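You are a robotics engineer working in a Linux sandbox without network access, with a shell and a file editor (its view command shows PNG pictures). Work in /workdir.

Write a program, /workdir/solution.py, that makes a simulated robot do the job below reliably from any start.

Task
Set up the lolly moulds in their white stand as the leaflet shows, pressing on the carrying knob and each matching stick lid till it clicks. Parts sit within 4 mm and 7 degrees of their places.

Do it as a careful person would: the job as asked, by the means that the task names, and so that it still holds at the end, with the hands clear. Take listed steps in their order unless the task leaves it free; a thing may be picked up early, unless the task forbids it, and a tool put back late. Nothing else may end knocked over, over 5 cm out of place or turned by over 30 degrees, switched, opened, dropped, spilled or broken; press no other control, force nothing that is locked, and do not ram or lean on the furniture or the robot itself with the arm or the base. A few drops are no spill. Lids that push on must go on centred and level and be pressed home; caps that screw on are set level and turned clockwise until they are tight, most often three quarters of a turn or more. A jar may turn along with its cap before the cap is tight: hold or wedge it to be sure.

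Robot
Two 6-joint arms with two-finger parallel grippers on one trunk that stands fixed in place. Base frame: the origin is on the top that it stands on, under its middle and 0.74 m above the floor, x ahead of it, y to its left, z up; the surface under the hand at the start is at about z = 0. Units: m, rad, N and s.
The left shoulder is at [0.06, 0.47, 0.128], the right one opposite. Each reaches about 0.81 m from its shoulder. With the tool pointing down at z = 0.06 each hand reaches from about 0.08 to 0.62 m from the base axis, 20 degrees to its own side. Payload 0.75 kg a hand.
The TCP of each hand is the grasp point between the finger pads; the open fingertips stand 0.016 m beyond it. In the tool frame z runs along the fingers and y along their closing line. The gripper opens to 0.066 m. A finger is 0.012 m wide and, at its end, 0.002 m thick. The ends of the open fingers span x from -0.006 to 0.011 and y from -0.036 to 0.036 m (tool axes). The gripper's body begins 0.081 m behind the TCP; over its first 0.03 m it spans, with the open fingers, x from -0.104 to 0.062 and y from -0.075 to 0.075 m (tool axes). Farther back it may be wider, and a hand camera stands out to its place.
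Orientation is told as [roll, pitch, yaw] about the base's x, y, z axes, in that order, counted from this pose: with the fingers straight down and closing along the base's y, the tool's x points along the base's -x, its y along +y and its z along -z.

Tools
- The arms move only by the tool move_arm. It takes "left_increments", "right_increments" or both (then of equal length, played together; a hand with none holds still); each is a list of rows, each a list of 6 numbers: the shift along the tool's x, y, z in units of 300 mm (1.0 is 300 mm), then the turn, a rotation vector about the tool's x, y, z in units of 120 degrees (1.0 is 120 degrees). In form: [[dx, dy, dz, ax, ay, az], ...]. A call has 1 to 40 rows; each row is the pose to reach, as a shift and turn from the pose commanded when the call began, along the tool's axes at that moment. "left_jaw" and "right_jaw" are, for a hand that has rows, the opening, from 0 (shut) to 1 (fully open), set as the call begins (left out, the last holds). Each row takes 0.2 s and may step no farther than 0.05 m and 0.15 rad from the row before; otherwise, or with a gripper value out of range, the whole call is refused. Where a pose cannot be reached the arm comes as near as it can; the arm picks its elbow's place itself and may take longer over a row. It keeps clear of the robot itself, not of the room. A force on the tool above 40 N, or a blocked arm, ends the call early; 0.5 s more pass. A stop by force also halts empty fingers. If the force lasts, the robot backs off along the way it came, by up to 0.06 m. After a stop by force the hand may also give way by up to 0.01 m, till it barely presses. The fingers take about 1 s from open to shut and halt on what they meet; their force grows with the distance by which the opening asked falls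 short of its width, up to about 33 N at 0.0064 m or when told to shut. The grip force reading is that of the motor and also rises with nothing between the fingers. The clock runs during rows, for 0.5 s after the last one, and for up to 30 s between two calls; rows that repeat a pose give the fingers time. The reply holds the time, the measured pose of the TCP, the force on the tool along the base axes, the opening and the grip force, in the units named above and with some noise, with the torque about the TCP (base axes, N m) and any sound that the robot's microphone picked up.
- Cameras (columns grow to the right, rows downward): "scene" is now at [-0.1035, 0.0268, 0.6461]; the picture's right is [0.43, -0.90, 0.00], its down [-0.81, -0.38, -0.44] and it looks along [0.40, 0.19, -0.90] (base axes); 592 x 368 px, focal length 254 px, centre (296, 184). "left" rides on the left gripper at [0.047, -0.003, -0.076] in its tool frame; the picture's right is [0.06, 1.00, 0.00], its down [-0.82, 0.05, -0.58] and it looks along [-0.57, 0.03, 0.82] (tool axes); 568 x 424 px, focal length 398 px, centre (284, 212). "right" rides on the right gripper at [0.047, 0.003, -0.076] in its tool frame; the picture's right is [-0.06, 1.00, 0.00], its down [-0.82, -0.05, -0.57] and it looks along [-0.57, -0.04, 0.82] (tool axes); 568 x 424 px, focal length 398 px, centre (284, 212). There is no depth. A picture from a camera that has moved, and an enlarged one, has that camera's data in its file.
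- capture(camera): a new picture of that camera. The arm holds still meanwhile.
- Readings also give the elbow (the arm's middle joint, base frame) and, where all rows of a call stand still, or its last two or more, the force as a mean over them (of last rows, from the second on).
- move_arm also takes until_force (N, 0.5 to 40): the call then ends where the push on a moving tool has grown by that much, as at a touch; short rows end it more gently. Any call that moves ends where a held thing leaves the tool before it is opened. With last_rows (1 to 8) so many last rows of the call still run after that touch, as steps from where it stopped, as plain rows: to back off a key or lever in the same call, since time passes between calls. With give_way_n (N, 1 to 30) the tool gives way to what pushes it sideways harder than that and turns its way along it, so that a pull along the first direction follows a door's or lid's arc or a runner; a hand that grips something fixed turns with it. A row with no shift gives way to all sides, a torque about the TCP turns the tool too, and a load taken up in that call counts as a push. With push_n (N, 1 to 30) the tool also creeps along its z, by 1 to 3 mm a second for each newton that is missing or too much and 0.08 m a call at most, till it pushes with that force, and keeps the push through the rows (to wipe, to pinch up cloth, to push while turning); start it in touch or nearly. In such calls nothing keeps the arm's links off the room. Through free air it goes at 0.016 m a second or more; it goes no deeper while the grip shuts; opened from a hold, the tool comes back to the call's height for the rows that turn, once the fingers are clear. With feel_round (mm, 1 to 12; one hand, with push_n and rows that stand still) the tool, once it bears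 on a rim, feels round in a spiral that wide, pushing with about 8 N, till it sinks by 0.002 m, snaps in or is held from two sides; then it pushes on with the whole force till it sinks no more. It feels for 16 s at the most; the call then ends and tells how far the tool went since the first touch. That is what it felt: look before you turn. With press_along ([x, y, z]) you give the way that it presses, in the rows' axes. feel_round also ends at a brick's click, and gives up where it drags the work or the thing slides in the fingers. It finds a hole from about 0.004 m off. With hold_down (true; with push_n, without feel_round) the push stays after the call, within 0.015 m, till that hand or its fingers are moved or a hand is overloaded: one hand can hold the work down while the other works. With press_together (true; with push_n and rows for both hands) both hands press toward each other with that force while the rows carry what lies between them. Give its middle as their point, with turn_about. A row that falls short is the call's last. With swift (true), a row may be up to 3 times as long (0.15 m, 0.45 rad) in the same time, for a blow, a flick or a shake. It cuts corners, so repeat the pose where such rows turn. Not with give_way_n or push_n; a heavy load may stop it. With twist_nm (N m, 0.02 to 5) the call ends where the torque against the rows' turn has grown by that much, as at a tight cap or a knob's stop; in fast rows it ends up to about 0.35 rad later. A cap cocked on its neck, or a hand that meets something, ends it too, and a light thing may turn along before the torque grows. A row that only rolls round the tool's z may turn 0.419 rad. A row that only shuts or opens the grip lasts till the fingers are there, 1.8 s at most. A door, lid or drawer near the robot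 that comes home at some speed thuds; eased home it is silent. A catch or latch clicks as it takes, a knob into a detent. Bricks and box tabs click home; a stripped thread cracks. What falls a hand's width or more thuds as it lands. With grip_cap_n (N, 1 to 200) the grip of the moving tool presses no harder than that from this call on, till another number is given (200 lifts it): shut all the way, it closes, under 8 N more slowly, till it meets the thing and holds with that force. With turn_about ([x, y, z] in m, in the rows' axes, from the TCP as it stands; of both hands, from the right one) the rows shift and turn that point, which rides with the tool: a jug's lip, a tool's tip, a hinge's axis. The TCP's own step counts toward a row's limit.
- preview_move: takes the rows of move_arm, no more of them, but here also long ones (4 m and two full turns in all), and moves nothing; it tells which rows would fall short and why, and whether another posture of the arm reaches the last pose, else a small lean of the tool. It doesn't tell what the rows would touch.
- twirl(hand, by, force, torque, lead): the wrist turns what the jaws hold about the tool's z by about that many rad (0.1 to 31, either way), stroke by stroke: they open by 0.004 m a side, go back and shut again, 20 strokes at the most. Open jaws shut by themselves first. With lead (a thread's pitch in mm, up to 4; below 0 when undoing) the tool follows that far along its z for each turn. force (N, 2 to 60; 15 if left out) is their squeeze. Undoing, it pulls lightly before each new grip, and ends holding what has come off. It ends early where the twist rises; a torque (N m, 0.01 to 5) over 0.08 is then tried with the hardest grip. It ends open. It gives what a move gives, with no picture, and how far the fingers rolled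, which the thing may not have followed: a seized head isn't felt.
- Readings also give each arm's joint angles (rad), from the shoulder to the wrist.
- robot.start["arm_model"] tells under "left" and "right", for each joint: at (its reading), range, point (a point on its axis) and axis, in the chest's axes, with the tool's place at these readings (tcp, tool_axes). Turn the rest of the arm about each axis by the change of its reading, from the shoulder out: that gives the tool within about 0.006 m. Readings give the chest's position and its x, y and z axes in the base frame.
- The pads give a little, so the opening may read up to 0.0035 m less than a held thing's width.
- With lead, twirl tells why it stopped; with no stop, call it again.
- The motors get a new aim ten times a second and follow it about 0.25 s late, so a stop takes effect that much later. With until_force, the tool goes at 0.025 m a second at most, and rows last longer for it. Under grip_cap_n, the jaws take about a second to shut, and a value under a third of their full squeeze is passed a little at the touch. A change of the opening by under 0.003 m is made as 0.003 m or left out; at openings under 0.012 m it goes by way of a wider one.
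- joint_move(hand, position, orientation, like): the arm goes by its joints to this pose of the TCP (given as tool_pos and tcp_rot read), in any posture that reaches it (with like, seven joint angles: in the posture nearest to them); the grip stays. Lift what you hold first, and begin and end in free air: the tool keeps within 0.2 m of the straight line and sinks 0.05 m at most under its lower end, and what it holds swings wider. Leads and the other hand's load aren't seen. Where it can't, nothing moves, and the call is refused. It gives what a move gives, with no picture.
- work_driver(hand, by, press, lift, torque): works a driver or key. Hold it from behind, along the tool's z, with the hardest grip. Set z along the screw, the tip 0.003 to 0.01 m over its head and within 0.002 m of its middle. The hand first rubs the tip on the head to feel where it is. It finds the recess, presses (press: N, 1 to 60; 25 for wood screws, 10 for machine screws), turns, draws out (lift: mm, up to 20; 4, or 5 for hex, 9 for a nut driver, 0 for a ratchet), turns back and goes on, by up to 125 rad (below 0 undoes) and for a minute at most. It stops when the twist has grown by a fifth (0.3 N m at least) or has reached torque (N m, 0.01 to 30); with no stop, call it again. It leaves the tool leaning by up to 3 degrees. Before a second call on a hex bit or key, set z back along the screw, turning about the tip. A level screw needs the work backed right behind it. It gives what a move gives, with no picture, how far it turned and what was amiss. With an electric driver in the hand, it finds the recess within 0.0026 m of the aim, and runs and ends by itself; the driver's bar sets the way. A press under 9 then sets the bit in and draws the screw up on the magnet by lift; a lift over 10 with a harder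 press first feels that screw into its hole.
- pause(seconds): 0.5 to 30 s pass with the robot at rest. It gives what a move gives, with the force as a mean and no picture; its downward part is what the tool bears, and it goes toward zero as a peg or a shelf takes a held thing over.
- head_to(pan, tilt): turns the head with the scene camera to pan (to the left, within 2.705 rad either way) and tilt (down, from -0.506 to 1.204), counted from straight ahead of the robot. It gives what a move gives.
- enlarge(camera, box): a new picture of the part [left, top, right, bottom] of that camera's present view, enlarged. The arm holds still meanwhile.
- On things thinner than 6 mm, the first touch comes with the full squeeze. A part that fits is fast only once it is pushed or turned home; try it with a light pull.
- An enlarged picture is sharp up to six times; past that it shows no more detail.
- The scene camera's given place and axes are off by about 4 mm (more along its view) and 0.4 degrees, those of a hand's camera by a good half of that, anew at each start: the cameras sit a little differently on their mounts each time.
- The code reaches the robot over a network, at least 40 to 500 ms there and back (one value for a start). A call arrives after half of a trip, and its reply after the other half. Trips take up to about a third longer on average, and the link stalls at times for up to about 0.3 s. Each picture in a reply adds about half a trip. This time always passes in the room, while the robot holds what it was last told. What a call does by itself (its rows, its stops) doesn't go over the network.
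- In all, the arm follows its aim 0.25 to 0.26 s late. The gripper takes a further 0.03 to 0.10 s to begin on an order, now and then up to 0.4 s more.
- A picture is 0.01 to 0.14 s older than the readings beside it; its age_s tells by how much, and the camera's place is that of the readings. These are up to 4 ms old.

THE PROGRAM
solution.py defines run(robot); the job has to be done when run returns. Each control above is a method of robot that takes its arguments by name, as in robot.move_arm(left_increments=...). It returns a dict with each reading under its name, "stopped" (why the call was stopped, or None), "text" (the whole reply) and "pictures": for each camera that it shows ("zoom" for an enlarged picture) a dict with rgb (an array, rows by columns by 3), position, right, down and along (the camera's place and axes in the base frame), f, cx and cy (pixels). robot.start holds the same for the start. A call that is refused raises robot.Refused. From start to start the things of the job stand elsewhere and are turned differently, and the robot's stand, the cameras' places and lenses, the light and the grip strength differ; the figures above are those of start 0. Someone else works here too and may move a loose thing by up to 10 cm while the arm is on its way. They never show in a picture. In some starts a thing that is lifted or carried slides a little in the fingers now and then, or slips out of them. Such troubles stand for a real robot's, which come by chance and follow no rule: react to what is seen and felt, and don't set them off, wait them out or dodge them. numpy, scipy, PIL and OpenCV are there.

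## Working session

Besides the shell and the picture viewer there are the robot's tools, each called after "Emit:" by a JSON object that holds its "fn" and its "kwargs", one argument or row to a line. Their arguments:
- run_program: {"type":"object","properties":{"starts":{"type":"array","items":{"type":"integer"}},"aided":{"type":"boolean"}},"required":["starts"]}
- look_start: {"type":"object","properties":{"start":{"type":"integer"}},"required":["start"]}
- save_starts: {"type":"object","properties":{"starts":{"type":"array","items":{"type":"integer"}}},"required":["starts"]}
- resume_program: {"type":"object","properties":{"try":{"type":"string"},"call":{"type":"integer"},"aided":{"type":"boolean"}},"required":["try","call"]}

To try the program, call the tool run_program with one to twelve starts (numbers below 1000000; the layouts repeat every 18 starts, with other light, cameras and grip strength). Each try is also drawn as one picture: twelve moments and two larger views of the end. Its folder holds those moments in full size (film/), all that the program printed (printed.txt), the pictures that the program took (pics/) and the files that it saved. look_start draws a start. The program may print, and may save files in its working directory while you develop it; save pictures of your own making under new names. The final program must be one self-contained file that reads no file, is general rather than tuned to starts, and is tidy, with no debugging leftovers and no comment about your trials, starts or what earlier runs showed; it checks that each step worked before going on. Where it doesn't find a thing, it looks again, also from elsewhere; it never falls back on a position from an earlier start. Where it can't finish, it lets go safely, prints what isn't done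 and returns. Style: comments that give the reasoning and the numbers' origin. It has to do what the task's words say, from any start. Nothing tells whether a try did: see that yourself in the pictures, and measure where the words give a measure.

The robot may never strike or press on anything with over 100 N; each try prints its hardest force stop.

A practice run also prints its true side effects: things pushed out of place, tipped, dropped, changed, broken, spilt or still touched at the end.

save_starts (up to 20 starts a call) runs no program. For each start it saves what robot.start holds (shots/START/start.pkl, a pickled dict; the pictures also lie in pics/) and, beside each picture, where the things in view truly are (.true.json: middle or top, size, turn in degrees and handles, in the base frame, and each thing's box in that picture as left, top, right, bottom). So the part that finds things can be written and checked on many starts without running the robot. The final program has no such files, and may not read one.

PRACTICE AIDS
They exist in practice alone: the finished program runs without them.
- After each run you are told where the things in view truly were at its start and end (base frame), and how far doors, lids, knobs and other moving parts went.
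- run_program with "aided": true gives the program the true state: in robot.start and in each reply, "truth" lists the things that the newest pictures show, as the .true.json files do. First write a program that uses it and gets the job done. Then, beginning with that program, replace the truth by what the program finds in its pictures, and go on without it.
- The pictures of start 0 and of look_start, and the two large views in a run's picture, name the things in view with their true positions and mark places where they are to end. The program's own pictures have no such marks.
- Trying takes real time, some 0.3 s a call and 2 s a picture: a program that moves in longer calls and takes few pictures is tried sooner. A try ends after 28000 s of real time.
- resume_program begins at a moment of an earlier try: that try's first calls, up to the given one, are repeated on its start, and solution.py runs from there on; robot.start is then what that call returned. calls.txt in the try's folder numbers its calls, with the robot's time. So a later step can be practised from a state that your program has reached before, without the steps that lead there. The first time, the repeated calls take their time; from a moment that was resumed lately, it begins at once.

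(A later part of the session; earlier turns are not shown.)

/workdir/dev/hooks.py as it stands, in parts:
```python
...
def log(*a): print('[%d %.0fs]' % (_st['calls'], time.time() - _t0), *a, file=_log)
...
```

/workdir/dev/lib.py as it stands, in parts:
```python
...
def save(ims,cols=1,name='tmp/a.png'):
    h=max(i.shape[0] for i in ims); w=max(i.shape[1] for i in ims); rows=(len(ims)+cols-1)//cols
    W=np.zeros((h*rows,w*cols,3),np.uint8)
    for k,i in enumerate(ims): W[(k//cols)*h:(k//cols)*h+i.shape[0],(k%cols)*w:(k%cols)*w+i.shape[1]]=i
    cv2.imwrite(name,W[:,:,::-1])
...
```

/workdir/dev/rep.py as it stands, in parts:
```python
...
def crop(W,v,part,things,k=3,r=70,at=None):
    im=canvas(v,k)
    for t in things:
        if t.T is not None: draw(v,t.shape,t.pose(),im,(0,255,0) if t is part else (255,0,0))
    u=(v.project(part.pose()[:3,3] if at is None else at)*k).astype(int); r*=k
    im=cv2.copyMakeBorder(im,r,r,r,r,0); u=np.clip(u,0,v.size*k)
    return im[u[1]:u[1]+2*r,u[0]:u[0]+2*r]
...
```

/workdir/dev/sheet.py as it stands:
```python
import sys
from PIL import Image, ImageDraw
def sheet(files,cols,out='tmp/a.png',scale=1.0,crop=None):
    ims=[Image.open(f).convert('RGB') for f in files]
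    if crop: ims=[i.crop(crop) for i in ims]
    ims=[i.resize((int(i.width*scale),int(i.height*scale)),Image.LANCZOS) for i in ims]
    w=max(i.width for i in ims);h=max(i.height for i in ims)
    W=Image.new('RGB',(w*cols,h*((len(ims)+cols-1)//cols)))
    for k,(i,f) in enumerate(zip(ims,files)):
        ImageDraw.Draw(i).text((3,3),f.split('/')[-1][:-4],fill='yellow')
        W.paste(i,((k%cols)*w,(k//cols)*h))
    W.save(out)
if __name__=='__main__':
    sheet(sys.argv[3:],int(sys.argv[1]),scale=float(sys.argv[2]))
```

```bash
cd /workdir; python3 dev/sheet.py 2 1 runs/017_start7/o703_left.jpg runs/017_start7/o704_scene.jpg runs/017_start7/o755_left.jpg runs/017_start7/o756_scene.jpg
```

```text
(no output)
```

View /workdir/tmp/a.png

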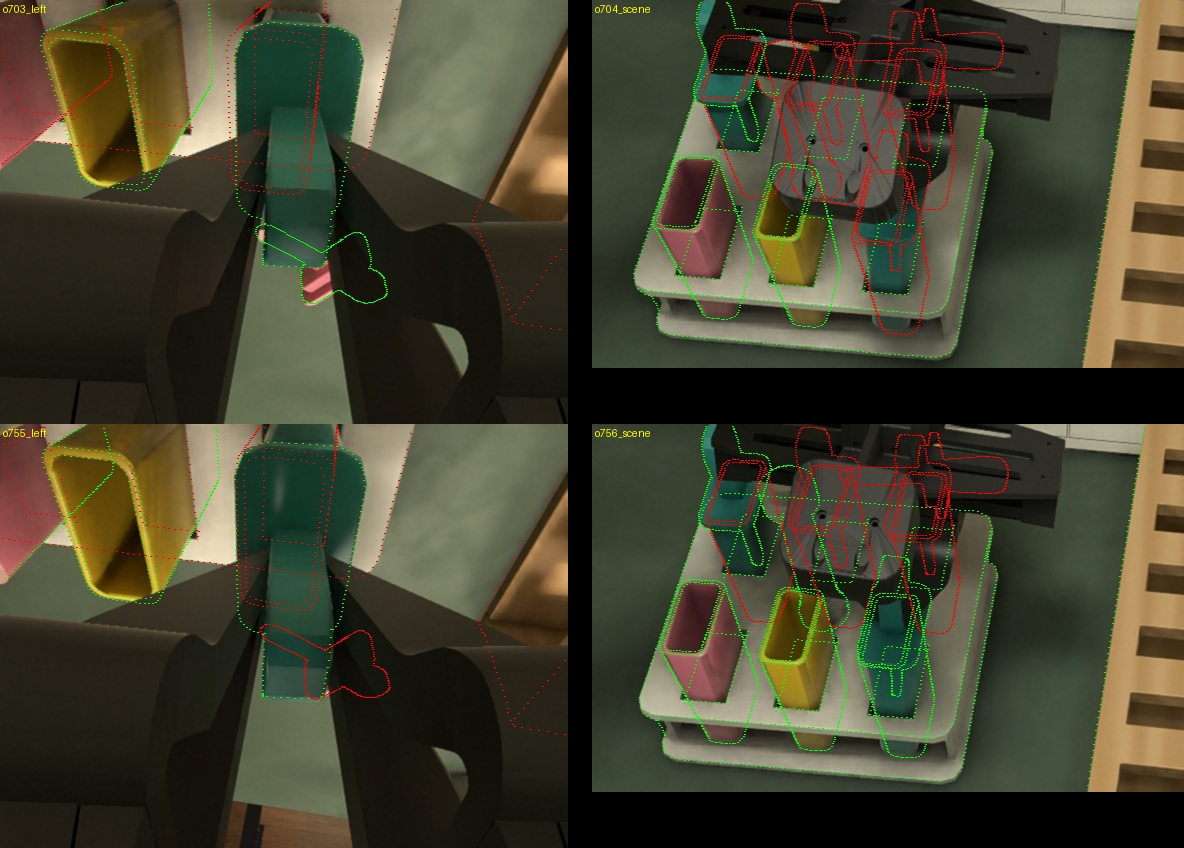

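```bash
cd /workdir; ls runs/017_start7/o10[0-3]*; awk -F'[][ ]' '$2>=1008 && $2<=1020' runs/017_start7/log.txt | cut -c1-150; python3 - <<'EOF'
from PIL import Image
a=Image.open('/workdir/runs/017_start7/o1018_scene.jpg'); print(a.size)
a.crop((600,330,1000,630)).resize((800,600),Image.LANCZOS).save('/workdir/tmp/a.png')
EOF
```

```text
runs/017_start7/o1005_left.jpg
runs/017_start7/o1006_scene.jpg
runs/017_start7/o1010_left.jpg
runs/017_start7/o1018_scene.jpg
runs/017_start7/o101_left.jpg
runs/017_start7/o1023_scene.jpg
runs/017_start7/o1025_right.jpg
runs/017_start7/o1027_right.jpg
runs/017_start7/o1029_right.jpg
runs/017_start7/o102_scene.jpg
runs/017_start7/o1032_left.jpg
runs/017_start7/o1034_left.jpg
runs/017_start7/o1036_left.jpg
runs/017_start7/o1039_left.jpg
[1008 1255s]      jaws l 0 -> 11.0
[1009 1257s]      mv l len 55 err [-0.9 -1.8 -0. ] 0.4deg F [ 1.1  0.  -3.3]
[1010 1258s]    look left 3  teal lid: 0.87  [ 0.2 -0.  -0.1][0.2 0.2 0.1]
[1010 1258s] LAY teal lid
[1011 1262s]      mv l len 305 err [-3.7 -1.7 -0.4] 1.1deg F [  1.3 -13.3   2.1]
[1012 1264s]      mv l len 59 err [-2.2 -0.7  2.2] 0.4deg F [-0.2 -0.4  2.4]
[1013 1265s]      jaws l 0.025 -> 24.9
[1014 1266s]      mv l len 61 err [-1.  -0.8 -0.1] 0.6deg F [ 0.2 -2.3 -2.8]
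[1018 1269s]    look scene 6  
[1018 1269s]    search scene [('teal lid', False)]
[1019 1271s]      mv l len 597 err [ 0.3  1.6 -0.8] 0.3deg F [ 5.3 -1.5  4.2]
(1184, 736)
```

View /workdir/tmp/a.png

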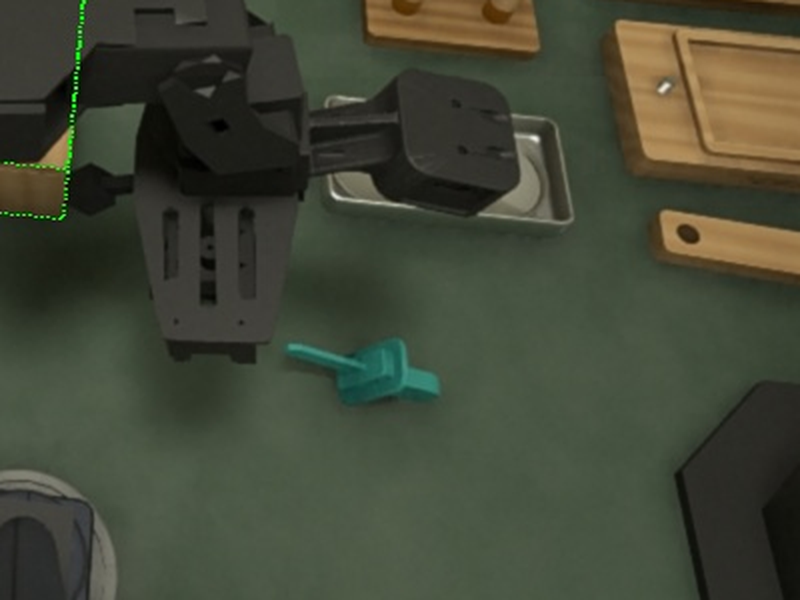

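```bash
cd /workdir; f(){ awk -F'[][ ]' -v a=$2 -v b=$3 '$2>=a && $2<=b' runs/$1/log.txt | sed -E 's/ [0-9]+s\]/]/; s/ +/ /g; s/\[ /[/g; s/ \]/]/g' | cut -c1-140; }; f 017_start2 598 640; echo; f 017_start2 744 760; cat > dev/span.sh <<'EOF'
#!/bin/bash
awk -F'[][ ]' -v a=$2 -v b=$3 '$2>=a && $2<=b' /workdir/runs/$1/log.txt | sed -E 's/ [0-9]+s\]/]/; s/ +/ /g; s/\[ /[/g; s/ \]/]/g' | cut -c1-140
EOF
chmod +x dev/span.sh
```

```text
[599] look scene 14 S pink lid: 0.99 [0.1 -0.1 0.1][-0. 0.4 0.1]
[599] yellow lid piR(z-27 w11 a90 c0.8) [329. -89. 16.]
[600] mv l len 383 err [-0.9 -0.1 0.5] 0.3deg F [0.6 -1.8 -3.4]
[601] mv r len 434 err [1.4 1. 1.4] 0.2deg F [1.6 1.2 2.4]
[602] look right 2 yellow lid: 1.00 [-0.6 0.3 0.8][-0.2 -0.2 -0.]
[603] mv r len 58 err [0.3 -1. 0.5] 0.3deg F [0.7 2.2 2.7]
[604] look right 1 yellow lid: 1.00 [-0.5 0.1 0.5][-0.2 -0.2 -0.]
[605] mv r len 33 err [-0.4 -0.5 -0.9] 0.3deg F [0.2 1.9 2.9]
[606] jaws r 0 -> 9.9
[607] mv r len 90 err [-1. -0.5 -2.] 0.2deg F [0.2 0.6 -4.8]
[608] look right 2 yellow lid: 0.98 [0.5 0.3 0.3][-0.3 0.5 -0.2]
[608] yellow lid taL(z17 w11 a0 c3.4) [308. -89. 104.]
[609] mv r len 152 err [-0.5 0.8 0.3] 0.4deg F [3. 6.3 0.5]
[610] regain yellow lid 0.69 [3.1 -0.3 15.] [23. 18.3 -3.6]
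[610] look right 8 S yellow lid: 0.69 [3.2 -0.3 14.9][23.1 18.3 -3.6]
[611] mv l len 403 err [-0. 0.8 1.6] 0.5deg F [4.6 -3.9 2.5]
[612] look left 3 yellow lid: unseen
[613] mv l len 41 err [-0.3 0.2 -2.] 0.5deg F [-1.9 5. -1.9]
[614] look left 1 yellow lid: unseen
[615] mv l len 5 err [0.8 -0.1 1.] 0.4deg F [-2.7 4.7 0.9]
[616] mv l len 31 err [0.9 0.9 -0.3] 0.4deg F [-1.4 6.8 1.2]
[617] jaws l 0 -> 0.0
[617] SETBACK the fingers shut to 0 mm on the yellow lid
[618] jaws l 0.025 -> 25.0
[619] jaws r 0 -> 9.6
[620] mv l len 74 err [-1.7 -1.3 0.] 0.6deg F [0.9 -4.8 -1.3]
[621] look right 7 S yellow lid: 0.70 [-0.2 -0. -0.5][0. -1. 0.2]
[621] yellow lid taL(z17 w11 a0 c3.6) [203. 4. 174.]
[622] mv l len 403 err [-0.7 -1. -1.8] 0.3deg F [-5.2 -1.2 -4.9]
[623] mv r len 93 err [0.3 -1.2 -1.9] 0.3deg F [-4.8 -5.2 -1.3]
[624] look right 6 white knob: 0.99 MOVED [-0.1 -1. -0.6][1.3 -3.6 -1.1]; yellow lid: 0.68 [0.1 -0. 0.][-0. -0.1 0.1]
[625] mv l len 376 err [-0.9 0.4 -0.7] 0.4deg F [1.9 -0.8 2.8]
[626] look left 2 yellow lid: unseen
[627] mv l len 37 err [-0. -0.3 -0.5] 0.2deg F [-4.2 4.5 -1.8]
[628] look left 1 yellow lid: unseen
[629] mv l len 34 err [1.9 0.4 0.6] 0.1deg F [-3.4 6.6 -1.9]
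[630] jaws l 0 -> 0.0
[630] SETBACK the fingers shut to 0 mm on the yellow lid
[631] jaws l 0.025 -> 25.0
[632] jaws r 0 -> 9.6
[633] mv l len 70 err [-2.7 -0.5 -0.] 0.3deg F [3.1 -4.8 0.9]
[634] regain yellow lid 0.87 [-2.1 0.1 -20.5] [-24.7 -26.1 2.2]
[634] look right 6 yellow lid: 0.87 [-2. 0.1 -20.5][-24.7 -26.2 2.2]
[634] yellow lid taL(z17 w11 a0 c3.4) [271. -14. 256.]
[635] mv l len 377 err [-2.6 1.4 -0.4] 0.3deg F [-1.6 0.9 -4.1]
[636] mv r len 100 err [-1.6 1.3 0.9] 0.4deg F [0.8 1. 2.8]
[637] look right 5 S yellow lid: 0.87 [0.2 0.1 -0.4][0.5 -1.5 -0.1]
[638] mv l len 418 err [-1. -1.6 1.] 0.3deg F [1.6 -0.4 2.5]
[639] look left 3 yellow lid: 0.99 [-0.3 -0. 0.8][1.4 -0.6 0.4]
[640] mv l len 39 err [-0.7 -0. -1.6] 0.3deg F [-0.1 1. 1.4]

[745] look scene 13 S teal lid: 0.99 [0. -0.1 -0.1][0.5 -0.2 0.1]
[745] teal lid piL(z-27 w11 a90 c2.7) [410. 110. 18.]
[746] mv l len 253 err [-2.1 -1.5 -1.5] 0.4deg F [0.3 -0.1 3.1]
[747] look left 2 teal lid: 0.83 [0.1 0.1 -0.1][0. 0. -0.]
[748] mv l len 56 err [0.9 0.7 -1.5] 0.4deg F [-4.7 4.7 1.9]
[749] look left 1 teal lid: 0.97 [-0. 0.1 0.][-0. 0. -0.]
[751] mv l len 32 err [0.6 -0.7 -0.7] 0.2deg F [-4. 5.1 1.5]
[752] jaws l 0 -> 8.3
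[753] mv l len 90 err [-1.4 -0.1 0.7] 0.2deg F [6.2 -4.9 -1.3]
[753] SETBACK the teal lid has slipped from the left hand
[754] jaws l 0 -> 0.3
[755] jaws l 0.025 -> 25.2
[759] look scene 12 S 
[759] search scene [('teal lid', array([421., 87., 17.]))]
[759] teal lid piL(z2 w54 a90 c2.9 out2) [421. 87. 17.]
[760] mv l len 38 err [0.4 0.6 -0.1] 0.2deg F [-6.1 6. -0.7]
```

```bash
cd /workdir; python3 dev/sheet.py 2 0.9 runs/017_start2/o608_right.jpg runs/017_start2/o610_right.jpg runs/017_start2/o612_left.jpg runs/017_start2/o634_right.jpg; cat src/p3_view.py
```

```text
# --------------------------------------------------------------------------------------
# Pictures: colour classes, and fitting a shape's edges to them
# --------------------------------------------------------------------------------------

def ramp(x, zero, one):
    return np.clip((x - zero) / (one - zero), 0, 1)


def sample(image, uv):
    """The image at picture points (pixel k has its middle at k + 0.5)."""
    uv = (np.asarray(uv) - 0.5).astype(np.float32)
    flat = uv.reshape(-1, uv.shape[-2], 2)
    got = cv2.remap(image, flat[..., 0], flat[..., 1], cv2.INTER_LINEAR,
                    borderMode=cv2.BORDER_REPLICATE)
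    return got.reshape(uv.shape[:-1] + image.shape[2:])


def camera_pose(picture):
    axes = np.c_[picture["right"], picture["down"], picture["along"]]
    return pose(Rotation.from_matrix(axes).as_matrix(), picture["position"])


class View:
    """A picture with its camera. tone is the table mat's (red, blue, brightness) as this
    camera last saw it: the mat serves as the grey card against colour casts."""

    def __init__(self, picture, name="scene", tone=(-0.10, -0.24, 80.0)):
        self.name, self.T = name, camera_pose(picture)
        self.f, self.centre = picture["f"], np.array([picture["cx"], picture["cy"]])
        self.rgb = cv2.GaussianBlur(picture["rgb"].astype(np.float32), (0, 0), 0.7)
        self.size = np.array(self.rgb.shape[1::-1])
        logs = np.log(self.rgb + 6)  # the 6 keeps grain in the dark from looking like colour
        red, blue, green = logs[..., 0] - logs[..., 1], logs[..., 2] - logs[..., 1], self.rgb[..., 1]
        mat = ((np.abs(red + 0.14) < 0.14) & (np.abs(blue + 0.24) < 0.2) & (red + blue < -0.22)
               & (green > 50) & (green < 135))
        if mat.mean() > 0.12:
            tone = tuple(float(np.median(channel[mat])) for channel in (red, blue, green))
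        self.tone = tone
        # Log colour ratios against white; the mat lies at (-0.16, -0.12) from it.
        self.red, self.blue = red - tone[0] - 0.16, blue - tone[1] - 0.12
        self.light = self.rgb.max(2) / tone[2]
        self.maps = {}

    @property
    def eye(self):
        return self.T[:3, 3]

    def colour(self, name):
        """How surely each pixel has this colour, from 0 to 1. The limits lie in the gaps
        between the clusters that the things form in the plane of the two ratios."""
        if name not in self.maps:
            r, b, v = self.red, self.blue, self.light
            yellow_side = 0.14 - 0.12 * b - r
            shaded = self.name != "scene"  # a hand casts its shadow on what its camera sees
            rule = {
                "pink": lambda: ramp(r, 0.10, 0.22) * ramp(b, -0.10, -0.02) * ramp(v, 0.35, 0.5),
                "teal": lambda: ramp(r, -0.25, -0.38) * ramp(b, -0.40, -0.28),
                "yellow": lambda: ramp(b, -0.38, -0.58) * ramp(yellow_side, -0.03, 0.03),
                "wood": lambda: ramp(r, 0.06, 0.14) * ramp(b, -0.08, -0.16)
                * np.maximum(ramp(yellow_side, 0.03, -0.03), ramp(b, -0.45, -0.3)),
                "white": lambda: ramp(np.abs(r), 0.17, 0.11) * ramp(np.abs(b), 0.24, 0.14)
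                * np.maximum(ramp(v, 1.15, 1.6), shaded * ramp(v, 0.5, 0.8) * ramp(r, -0.1, -0.05)),
                "mat": lambda: ramp(np.abs(r + 0.16), 0.13, 0.08) * ramp(np.abs(b + 0.16), 0.24, 0.16)
                * ramp(v, 1.9, 1.6),
                "black": lambda: ramp(v, 0.85, 0.6) * ramp(r, -0.13, -0.07) * ramp(r, 0.35, 0.22)
                * ramp(b, -0.45, -0.3),
            }[name]
            self.maps[name] = rule().astype(np.float32)
        return self.maps[name]

    def depth(self, points):
        return (np.asarray(points) - self.eye) @ self.T[:3, 2]

    def project(self, points):
        local = (np.asarray(points) - self.eye) @ self.T[:3, :3]
        return self.centre + self.f * local[..., :2] / np.maximum(local[..., 2:], 1e-4)

    def shows(self, points, margin=0):
        uv = self.project(points)
        return (self.depth(points) > 0.015) & (uv > margin).all(-1) & (uv < self.size - margin).all(-1)

    def on_level(self, uv, z):
        """Where the rays of picture points meet the level z."""
        uv = np.asarray(uv, float)
        rays = np.concatenate([(uv - self.centre) / self.f, np.ones(uv.shape[:-1] + (1,))], -1)
        rays = rays @ self.T[:3, :3].T
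        return self.eye + rays * ((z - self.eye[2]) / np.minimum(rays[..., 2:], -1e-3))

    def silhouette(self, shape, T, corner=(0, 0), size=None, scale=1.0):
        size = self.size if size is None else size
        mask = np.zeros((int(size[1]), int(size[0])), np.uint8)
        for points in shape.corners:
            points = carry(T, points)
            points = points[self.depth(points) > 0.01]
            if len(points) > 2:
                uv = np.clip((self.project(points) - corner) * scale - 0.5, -2e4, 2e4)
                cv2.fillConvexPoly(mask, cv2.convexHull((uv * 16).astype(np.int32)), 1, shift=4)
        return mask


def find_edges(view, shape, T, colour, reach, covers):
    """Looks to both sides of the shape's expected edges, up to reach (m), for the picture's.
    Gives the shape's points, the picture normals, the found places, their weights, and which
    of them lie on the silhouette."""
    point, tangent, out, on_silhouette = shape.outline(carry(inv(T), view.eye))
    world = carry(T, point)
    keep = view.shows(world, 3)
    for cover in covers:
        if keep.any():
            local = inv(cover.pose())
            keep[keep] = ~cover.shape.blocks(carry(local, view.eye), carry(local, world[keep]), grow=1 * MM)
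    if keep.sum() < 4:
        return None
    point, world, on_silhouette = point[keep], world[keep], on_silhouette[keep]
    uv = view.project(world)
    way = unit(view.project(world + 1e-4 * tangent[keep] @ T[:3, :3].T) - uv)
    normal = way[:, ::-1] * (1, -1)
    normal *= np.sign(((view.project(world + 1e-4 * out[keep] @ T[:3, :3].T) - uv) * normal).sum(1))[:, None]

    span = np.clip(reach * view.f / np.median(view.depth(world)), 2.0, 45.0)
    steps = np.arange(-int(span) - 3, int(span) + 4)
    line = uv[:, None] + steps[None, :, None] * normal[:, None]
    rgb = sum(sample(view.rgb, line + k * way[:, None]) for k in (-1, 0, 1)) / 3
    change = np.linalg.norm(rgb[:, 4:-2] - rgb[:, 2:-4], axis=2)
    own = sample(view.colour(colour), line)
    inside, outside = np.maximum(own[:, :-6], own[:, 1:-5]), np.minimum(own[:, 6:], own[:, 5:-1])
    # A silhouette has the thing's colour inside and, as a rule, another outside.
    likely = np.where(on_silhouette[:, None], (0.03 + inside) * (1.15 - outside),
                      np.maximum(own[:, :-6], own[:, 6:]))
    peak = np.zeros(change.shape, bool)
    peak[:, 1:-1] = (change[:, 1:-1] >= change[:, :-2]) & (change[:, 1:-1] > change[:, 2:])
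    clear = ramp(change, 3, 22) * likely * peak
    offsets = steps[3:-3]
    best = (clear * change ** 0.3 * np.exp(-0.5 * (offsets / (0.7 * span)) ** 2)).argmax(1)
    rows, best = np.arange(len(best)), np.clip(best, 1, len(offsets) - 2)
    before, top, after = (change[rows, best + k] for k in (-1, 0, 1))
    fine = np.clip(0.5 * (before - after) / np.minimum(before - 2 * top + after, -1e-6), -0.5, 0.5)
    places = uv + (offsets[best] + fine)[:, None] * normal
    return point, normal, places, np.minimum(clear[rows, best], 1), on_silhouette


class Fit:
    """T: the pose. seen: the length of edge that was matched. share: that as a part of the
    length which should show. info: what the pictures tell about the pose."""

    def __init__(self, T, seen=0.0, share=0.0, info=np.zeros((6, 6))):
        self.T, self.seen, self.share, self.info = T, seen, share, info


def fit(view, shape, T, colour, prior, covers=(), about=None):
    """The pose near T whose edges best match the view. prior is the information held
    beforehand, about the pose 'about' (T if left out); covers are the things in the way."""
    about, swell = T if about is None else about, 0.0
    for reach in (6 * MM, 3.5 * MM, 2 * MM, 1 * MM):
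        edges = find_edges(view, shape, T, colour, reach, covers)
        if edges is None:
            return Fit(T)
        point, normal, place, clarity, on_silhouette = edges
        for tolerance in reach * np.array([1.0, 0.6, 0.4]):
            world = carry(T, point)
            uv, pixel = view.project(world), view.depth(world) / view.f
            misfit = (((uv - place) * normal).sum(1) + swell * on_silhouette) * pixel
            limit = np.maximum(tolerance, 1.2 * pixel)
            # Neighbouring points err alike, so each counts as good to 0.7 mm or a pixel only.
            weight = clarity / (1 + (misfit / limit) ** 2) ** 2 / np.maximum(0.7 * MM, pixel) ** 2
            push = np.c_[normal, -((uv - view.centre) * normal).sum(1) / view.f] @ view.T[:3, :3].T
            # Blur makes a silhouette swell or shrink by half a pixel: the seventh unknown.
            slope = np.c_[push, np.cross(world - T[:3, 3], push), on_silhouette * pixel]
            info, pull = slope.T @ (slope * weight[:, None]), -slope.T @ (misfit * weight)
            info[6, 6] += 1 / 0.5 ** 2
            pull -= np.r_[prior @ between(about, T), swell / 0.5 ** 2]
            step = np.linalg.solve(info + np.pad(prior, (0, 1)), pull)
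            T, swell = nudged(T, step[:6]), swell + step[6]
    matched = (np.abs(misfit) < 1.5 * limit) & (clarity > 0.1)
    info = info[:6, :6] - np.outer(info[:6, 6], info[6, :6]) / info[6, 6]
    return Fit(T, matched.sum() * shape.spacing, matched.mean(), info)
```

View /workdir/tmp/a.png

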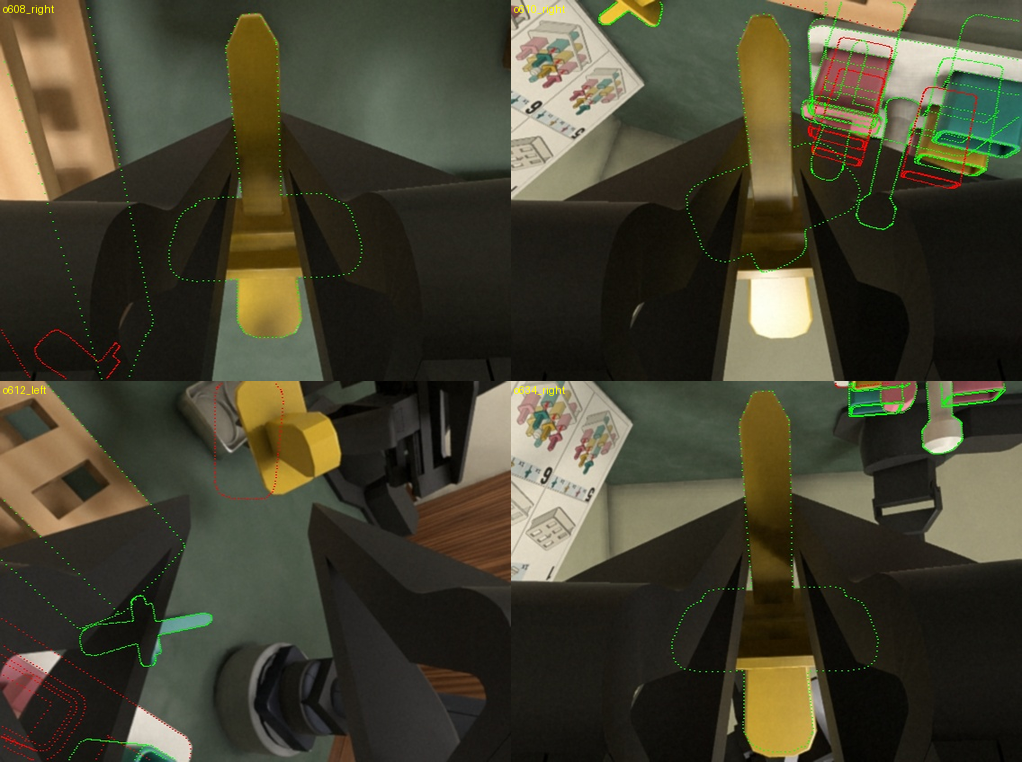

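```bash
cd /workdir; dev/span.sh 017_start2 47 56; cat src/p4_kin.py; cat dev/lib.py
```

```text
[47] look left 8 white knob: 0.97 [0.7 -0. 0.4][-0. 1. 0.]
[47] white knob puR(z92 w28 a45 c1.3) [219. 6. 175.]
[48] mv l len 421 err [1.2 -0.6 -2.] 0.5deg F [-2.8 -1.2 -5.2]
[49] mv r len 204 err [-0.8 1.3 -1.7] 0.3deg F [-2.4 -14.8 -5.7]
[50] look right 5 white knob: 0.88 [0.2 -0.2 -0.4][0. -0.1 -0.2]
[51] look scene 5 S white knob: 0.93 [0.2 0.3 0.][-0.1 0. 0.1]
[52] mv r len 72 err [-1.5 0.4 -3.4] 0.3deg F [-1. -4.2 0.6]
[53] look right 5 white knob: 0.83 [-0. -0.1 -0.1][0. -0.1 -0.1]
[54] look scene 4 S white knob: 0.74 [0.1 0.1 -0.1][-0. 0. 0.]
[55] mv r len 4 err [-1.4 -0.3 -1.5] 0.1deg F [-0.1 9.2 -1.5]
[55] SETBACK the right arm can't reach
[56] jaws r 0 -> 26.5


# --------------------------------------------------------------------------------------
# Arm kinematics. Lengths and ranges are those of robot.start["arm_model"]; the six angles
# are waist, shoulder, elbow, forearm roll, wrist pitch, tool roll, all right-handed.
# --------------------------------------------------------------------------------------

SHOULDER = {"left": np.array([0.06, 0.47, 0.128]), "right": np.array([0.06, -0.47, 0.128])}
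OTHER = {"left": "right", "right": "left"}
UPPER_ARM, FOREARM, WRIST_TO_TCP = np.array([0.06, 0, 0.30]), 0.30, 0.20
LOWEST = np.array([-3.054, -1.815, 0.035, -3.054, -1.832, -3.054])
HIGHEST = np.array([3.054, 1.221, 3.106, 3.054, 2.199, 3.054])
TOOL_DOWN = np.diag([-1.0, 1.0, -1.0])


def about_y(a):
    c, s = np.cos(a), np.sin(a)
    return np.array([[c, 0, s], [0, 1, 0], [-s, 0, c]])


def about_z(a):
    c, s = np.cos(a), np.sin(a)
    return np.array([[c, -s, 0], [s, c, 0], [0, 0, 1]])


def chain(side, q):
    """The tool's pose, and a point and the direction of each joint's axis."""
    waist = about_z(q[0])
    elbow = SHOULDER[side] + waist @ about_y(q[1]) @ UPPER_ARM
    forearm = waist @ about_y(q[1] + q[2])
    wrist = elbow + FOREARM * forearm[:, 2]
    hand = forearm @ about_z(q[3]) @ about_y(q[4])
    tool = pose(hand @ about_z(q[5]), wrist + WRIST_TO_TCP * hand[:, 2])
    return (tool, np.array([SHOULDER[side], SHOULDER[side], elbow, wrist, wrist, wrist]),
            np.array([Z, waist[:, 1], waist[:, 1], forearm[:, 2], hand[:, 1], hand[:, 2]]))


def jacobian(side, q):
    tool, points, axes = chain(side, q)
    return np.vstack([np.cross(axes, tool[:3, 3] - points).T, axes.T])


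def solve_arm(side, T):
    """The angles for a tool pose, facing it with the elbow up and the wrist bent downwards
    (the one posture that this program uses), or None if it is too far or too near."""
    wrist = T[:3, 3] - WRIST_TO_TCP * T[:3, 2] - SHOULDER[side]
    upper, span = np.hypot(UPPER_ARM[0], UPPER_ARM[2]), np.sqrt(wrist @ wrist)
    cosine = (span ** 2 - upper ** 2 - FOREARM ** 2) / (2 * upper * FOREARM)
    if abs(cosine) >= 1:
        return None
    bend, offset = np.arccos(cosine), np.arctan2(UPPER_ARM[0], UPPER_ARM[2])
    waist = np.arctan2(wrist[1], wrist[0])
    shoulder = (np.arctan2(np.hypot(wrist[0], wrist[1]), wrist[2]) - offset
                - np.arctan2(FOREARM * np.sin(bend), upper + FOREARM * cosine))
    R = (about_z(waist) @ about_y(shoulder + bend + offset)).T @ T[:3, :3]
    return np.array([waist, shoulder, bend + offset, np.arctan2(R[1, 2], R[0, 2]),
                     np.arccos(np.clip(R[2, 2], -1, 1)), np.arctan2(R[2, 1], -R[2, 0])])


def read_pose(reply, side):
    turned = Rotation.from_euler("xyz", reply[side + "_tcp_rot"]).as_matrix()
    return pose(turned @ TOOL_DOWN, reply[side + "_tool_pos"])
import sys,glob,os,json,pickle
_here=os.path.dirname(os.path.abspath(__file__))
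for _f in sorted(glob.glob(_here+'/../src/p*.py')): exec(compile(open(_f).read(),_f,'exec'))
def load(png):
    j=json.load(open(png[:-4]+'.json'))
    p={k:(np.array(v) if isinstance(v,list) else v) for k,v in j.items()}
    p['rgb']=cv2.imread(png)[:,:,::-1].copy()
    return p
def truth_pose(t,mid):
    T=turn(Z,t['yaw']*DEG)@turn(Y,t['tilt']*DEG)
    T[:3,3]=np.array(t['centre'])-T[:3,:3]@mid
    return T
def canvas(v,k=1):
    im=v.rgb.clip(0,255).astype(np.uint8)
    return cv2.resize(im,None,fx=k,fy=k,interpolation=cv2.INTER_CUBIC) if k!=1 else im.copy()
def draw(v,shape,T,im,col=(255,0,0)):
    k=im.shape[1]/v.size[0]
    P,_,_,s=shape.outline(carry(inv(T),v.eye))
    W=carry(T,P); ok=v.depth(W)>0.01
    for (u,w),q in zip(v.project(W[ok])*k,s[ok]):
        if 1<=u<im.shape[1] and 0<=w<im.shape[0]: im[int(w),int(u)]=col if q else (0,0,255); im[int(w),int(u)-1]=col if q else (0,0,255)
    return im
def save(ims,cols=1,name='tmp/a.png'):
    h=max(i.shape[0] for i in ims); w=max(i.shape[1] for i in ims); rows=(len(ims)+cols-1)//cols
    W=np.zeros((h*rows,w*cols,3),np.uint8)
    for k,i in enumerate(ims): W[(k//cols)*h:(k//cols)*h+i.shape[0],(k%cols)*w:(k%cols)*w+i.shape[1]]=i
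    cv2.imwrite(name,W[:,:,::-1])
np.set_printoptions(precision=2,suppress=True,linewidth=170)
```

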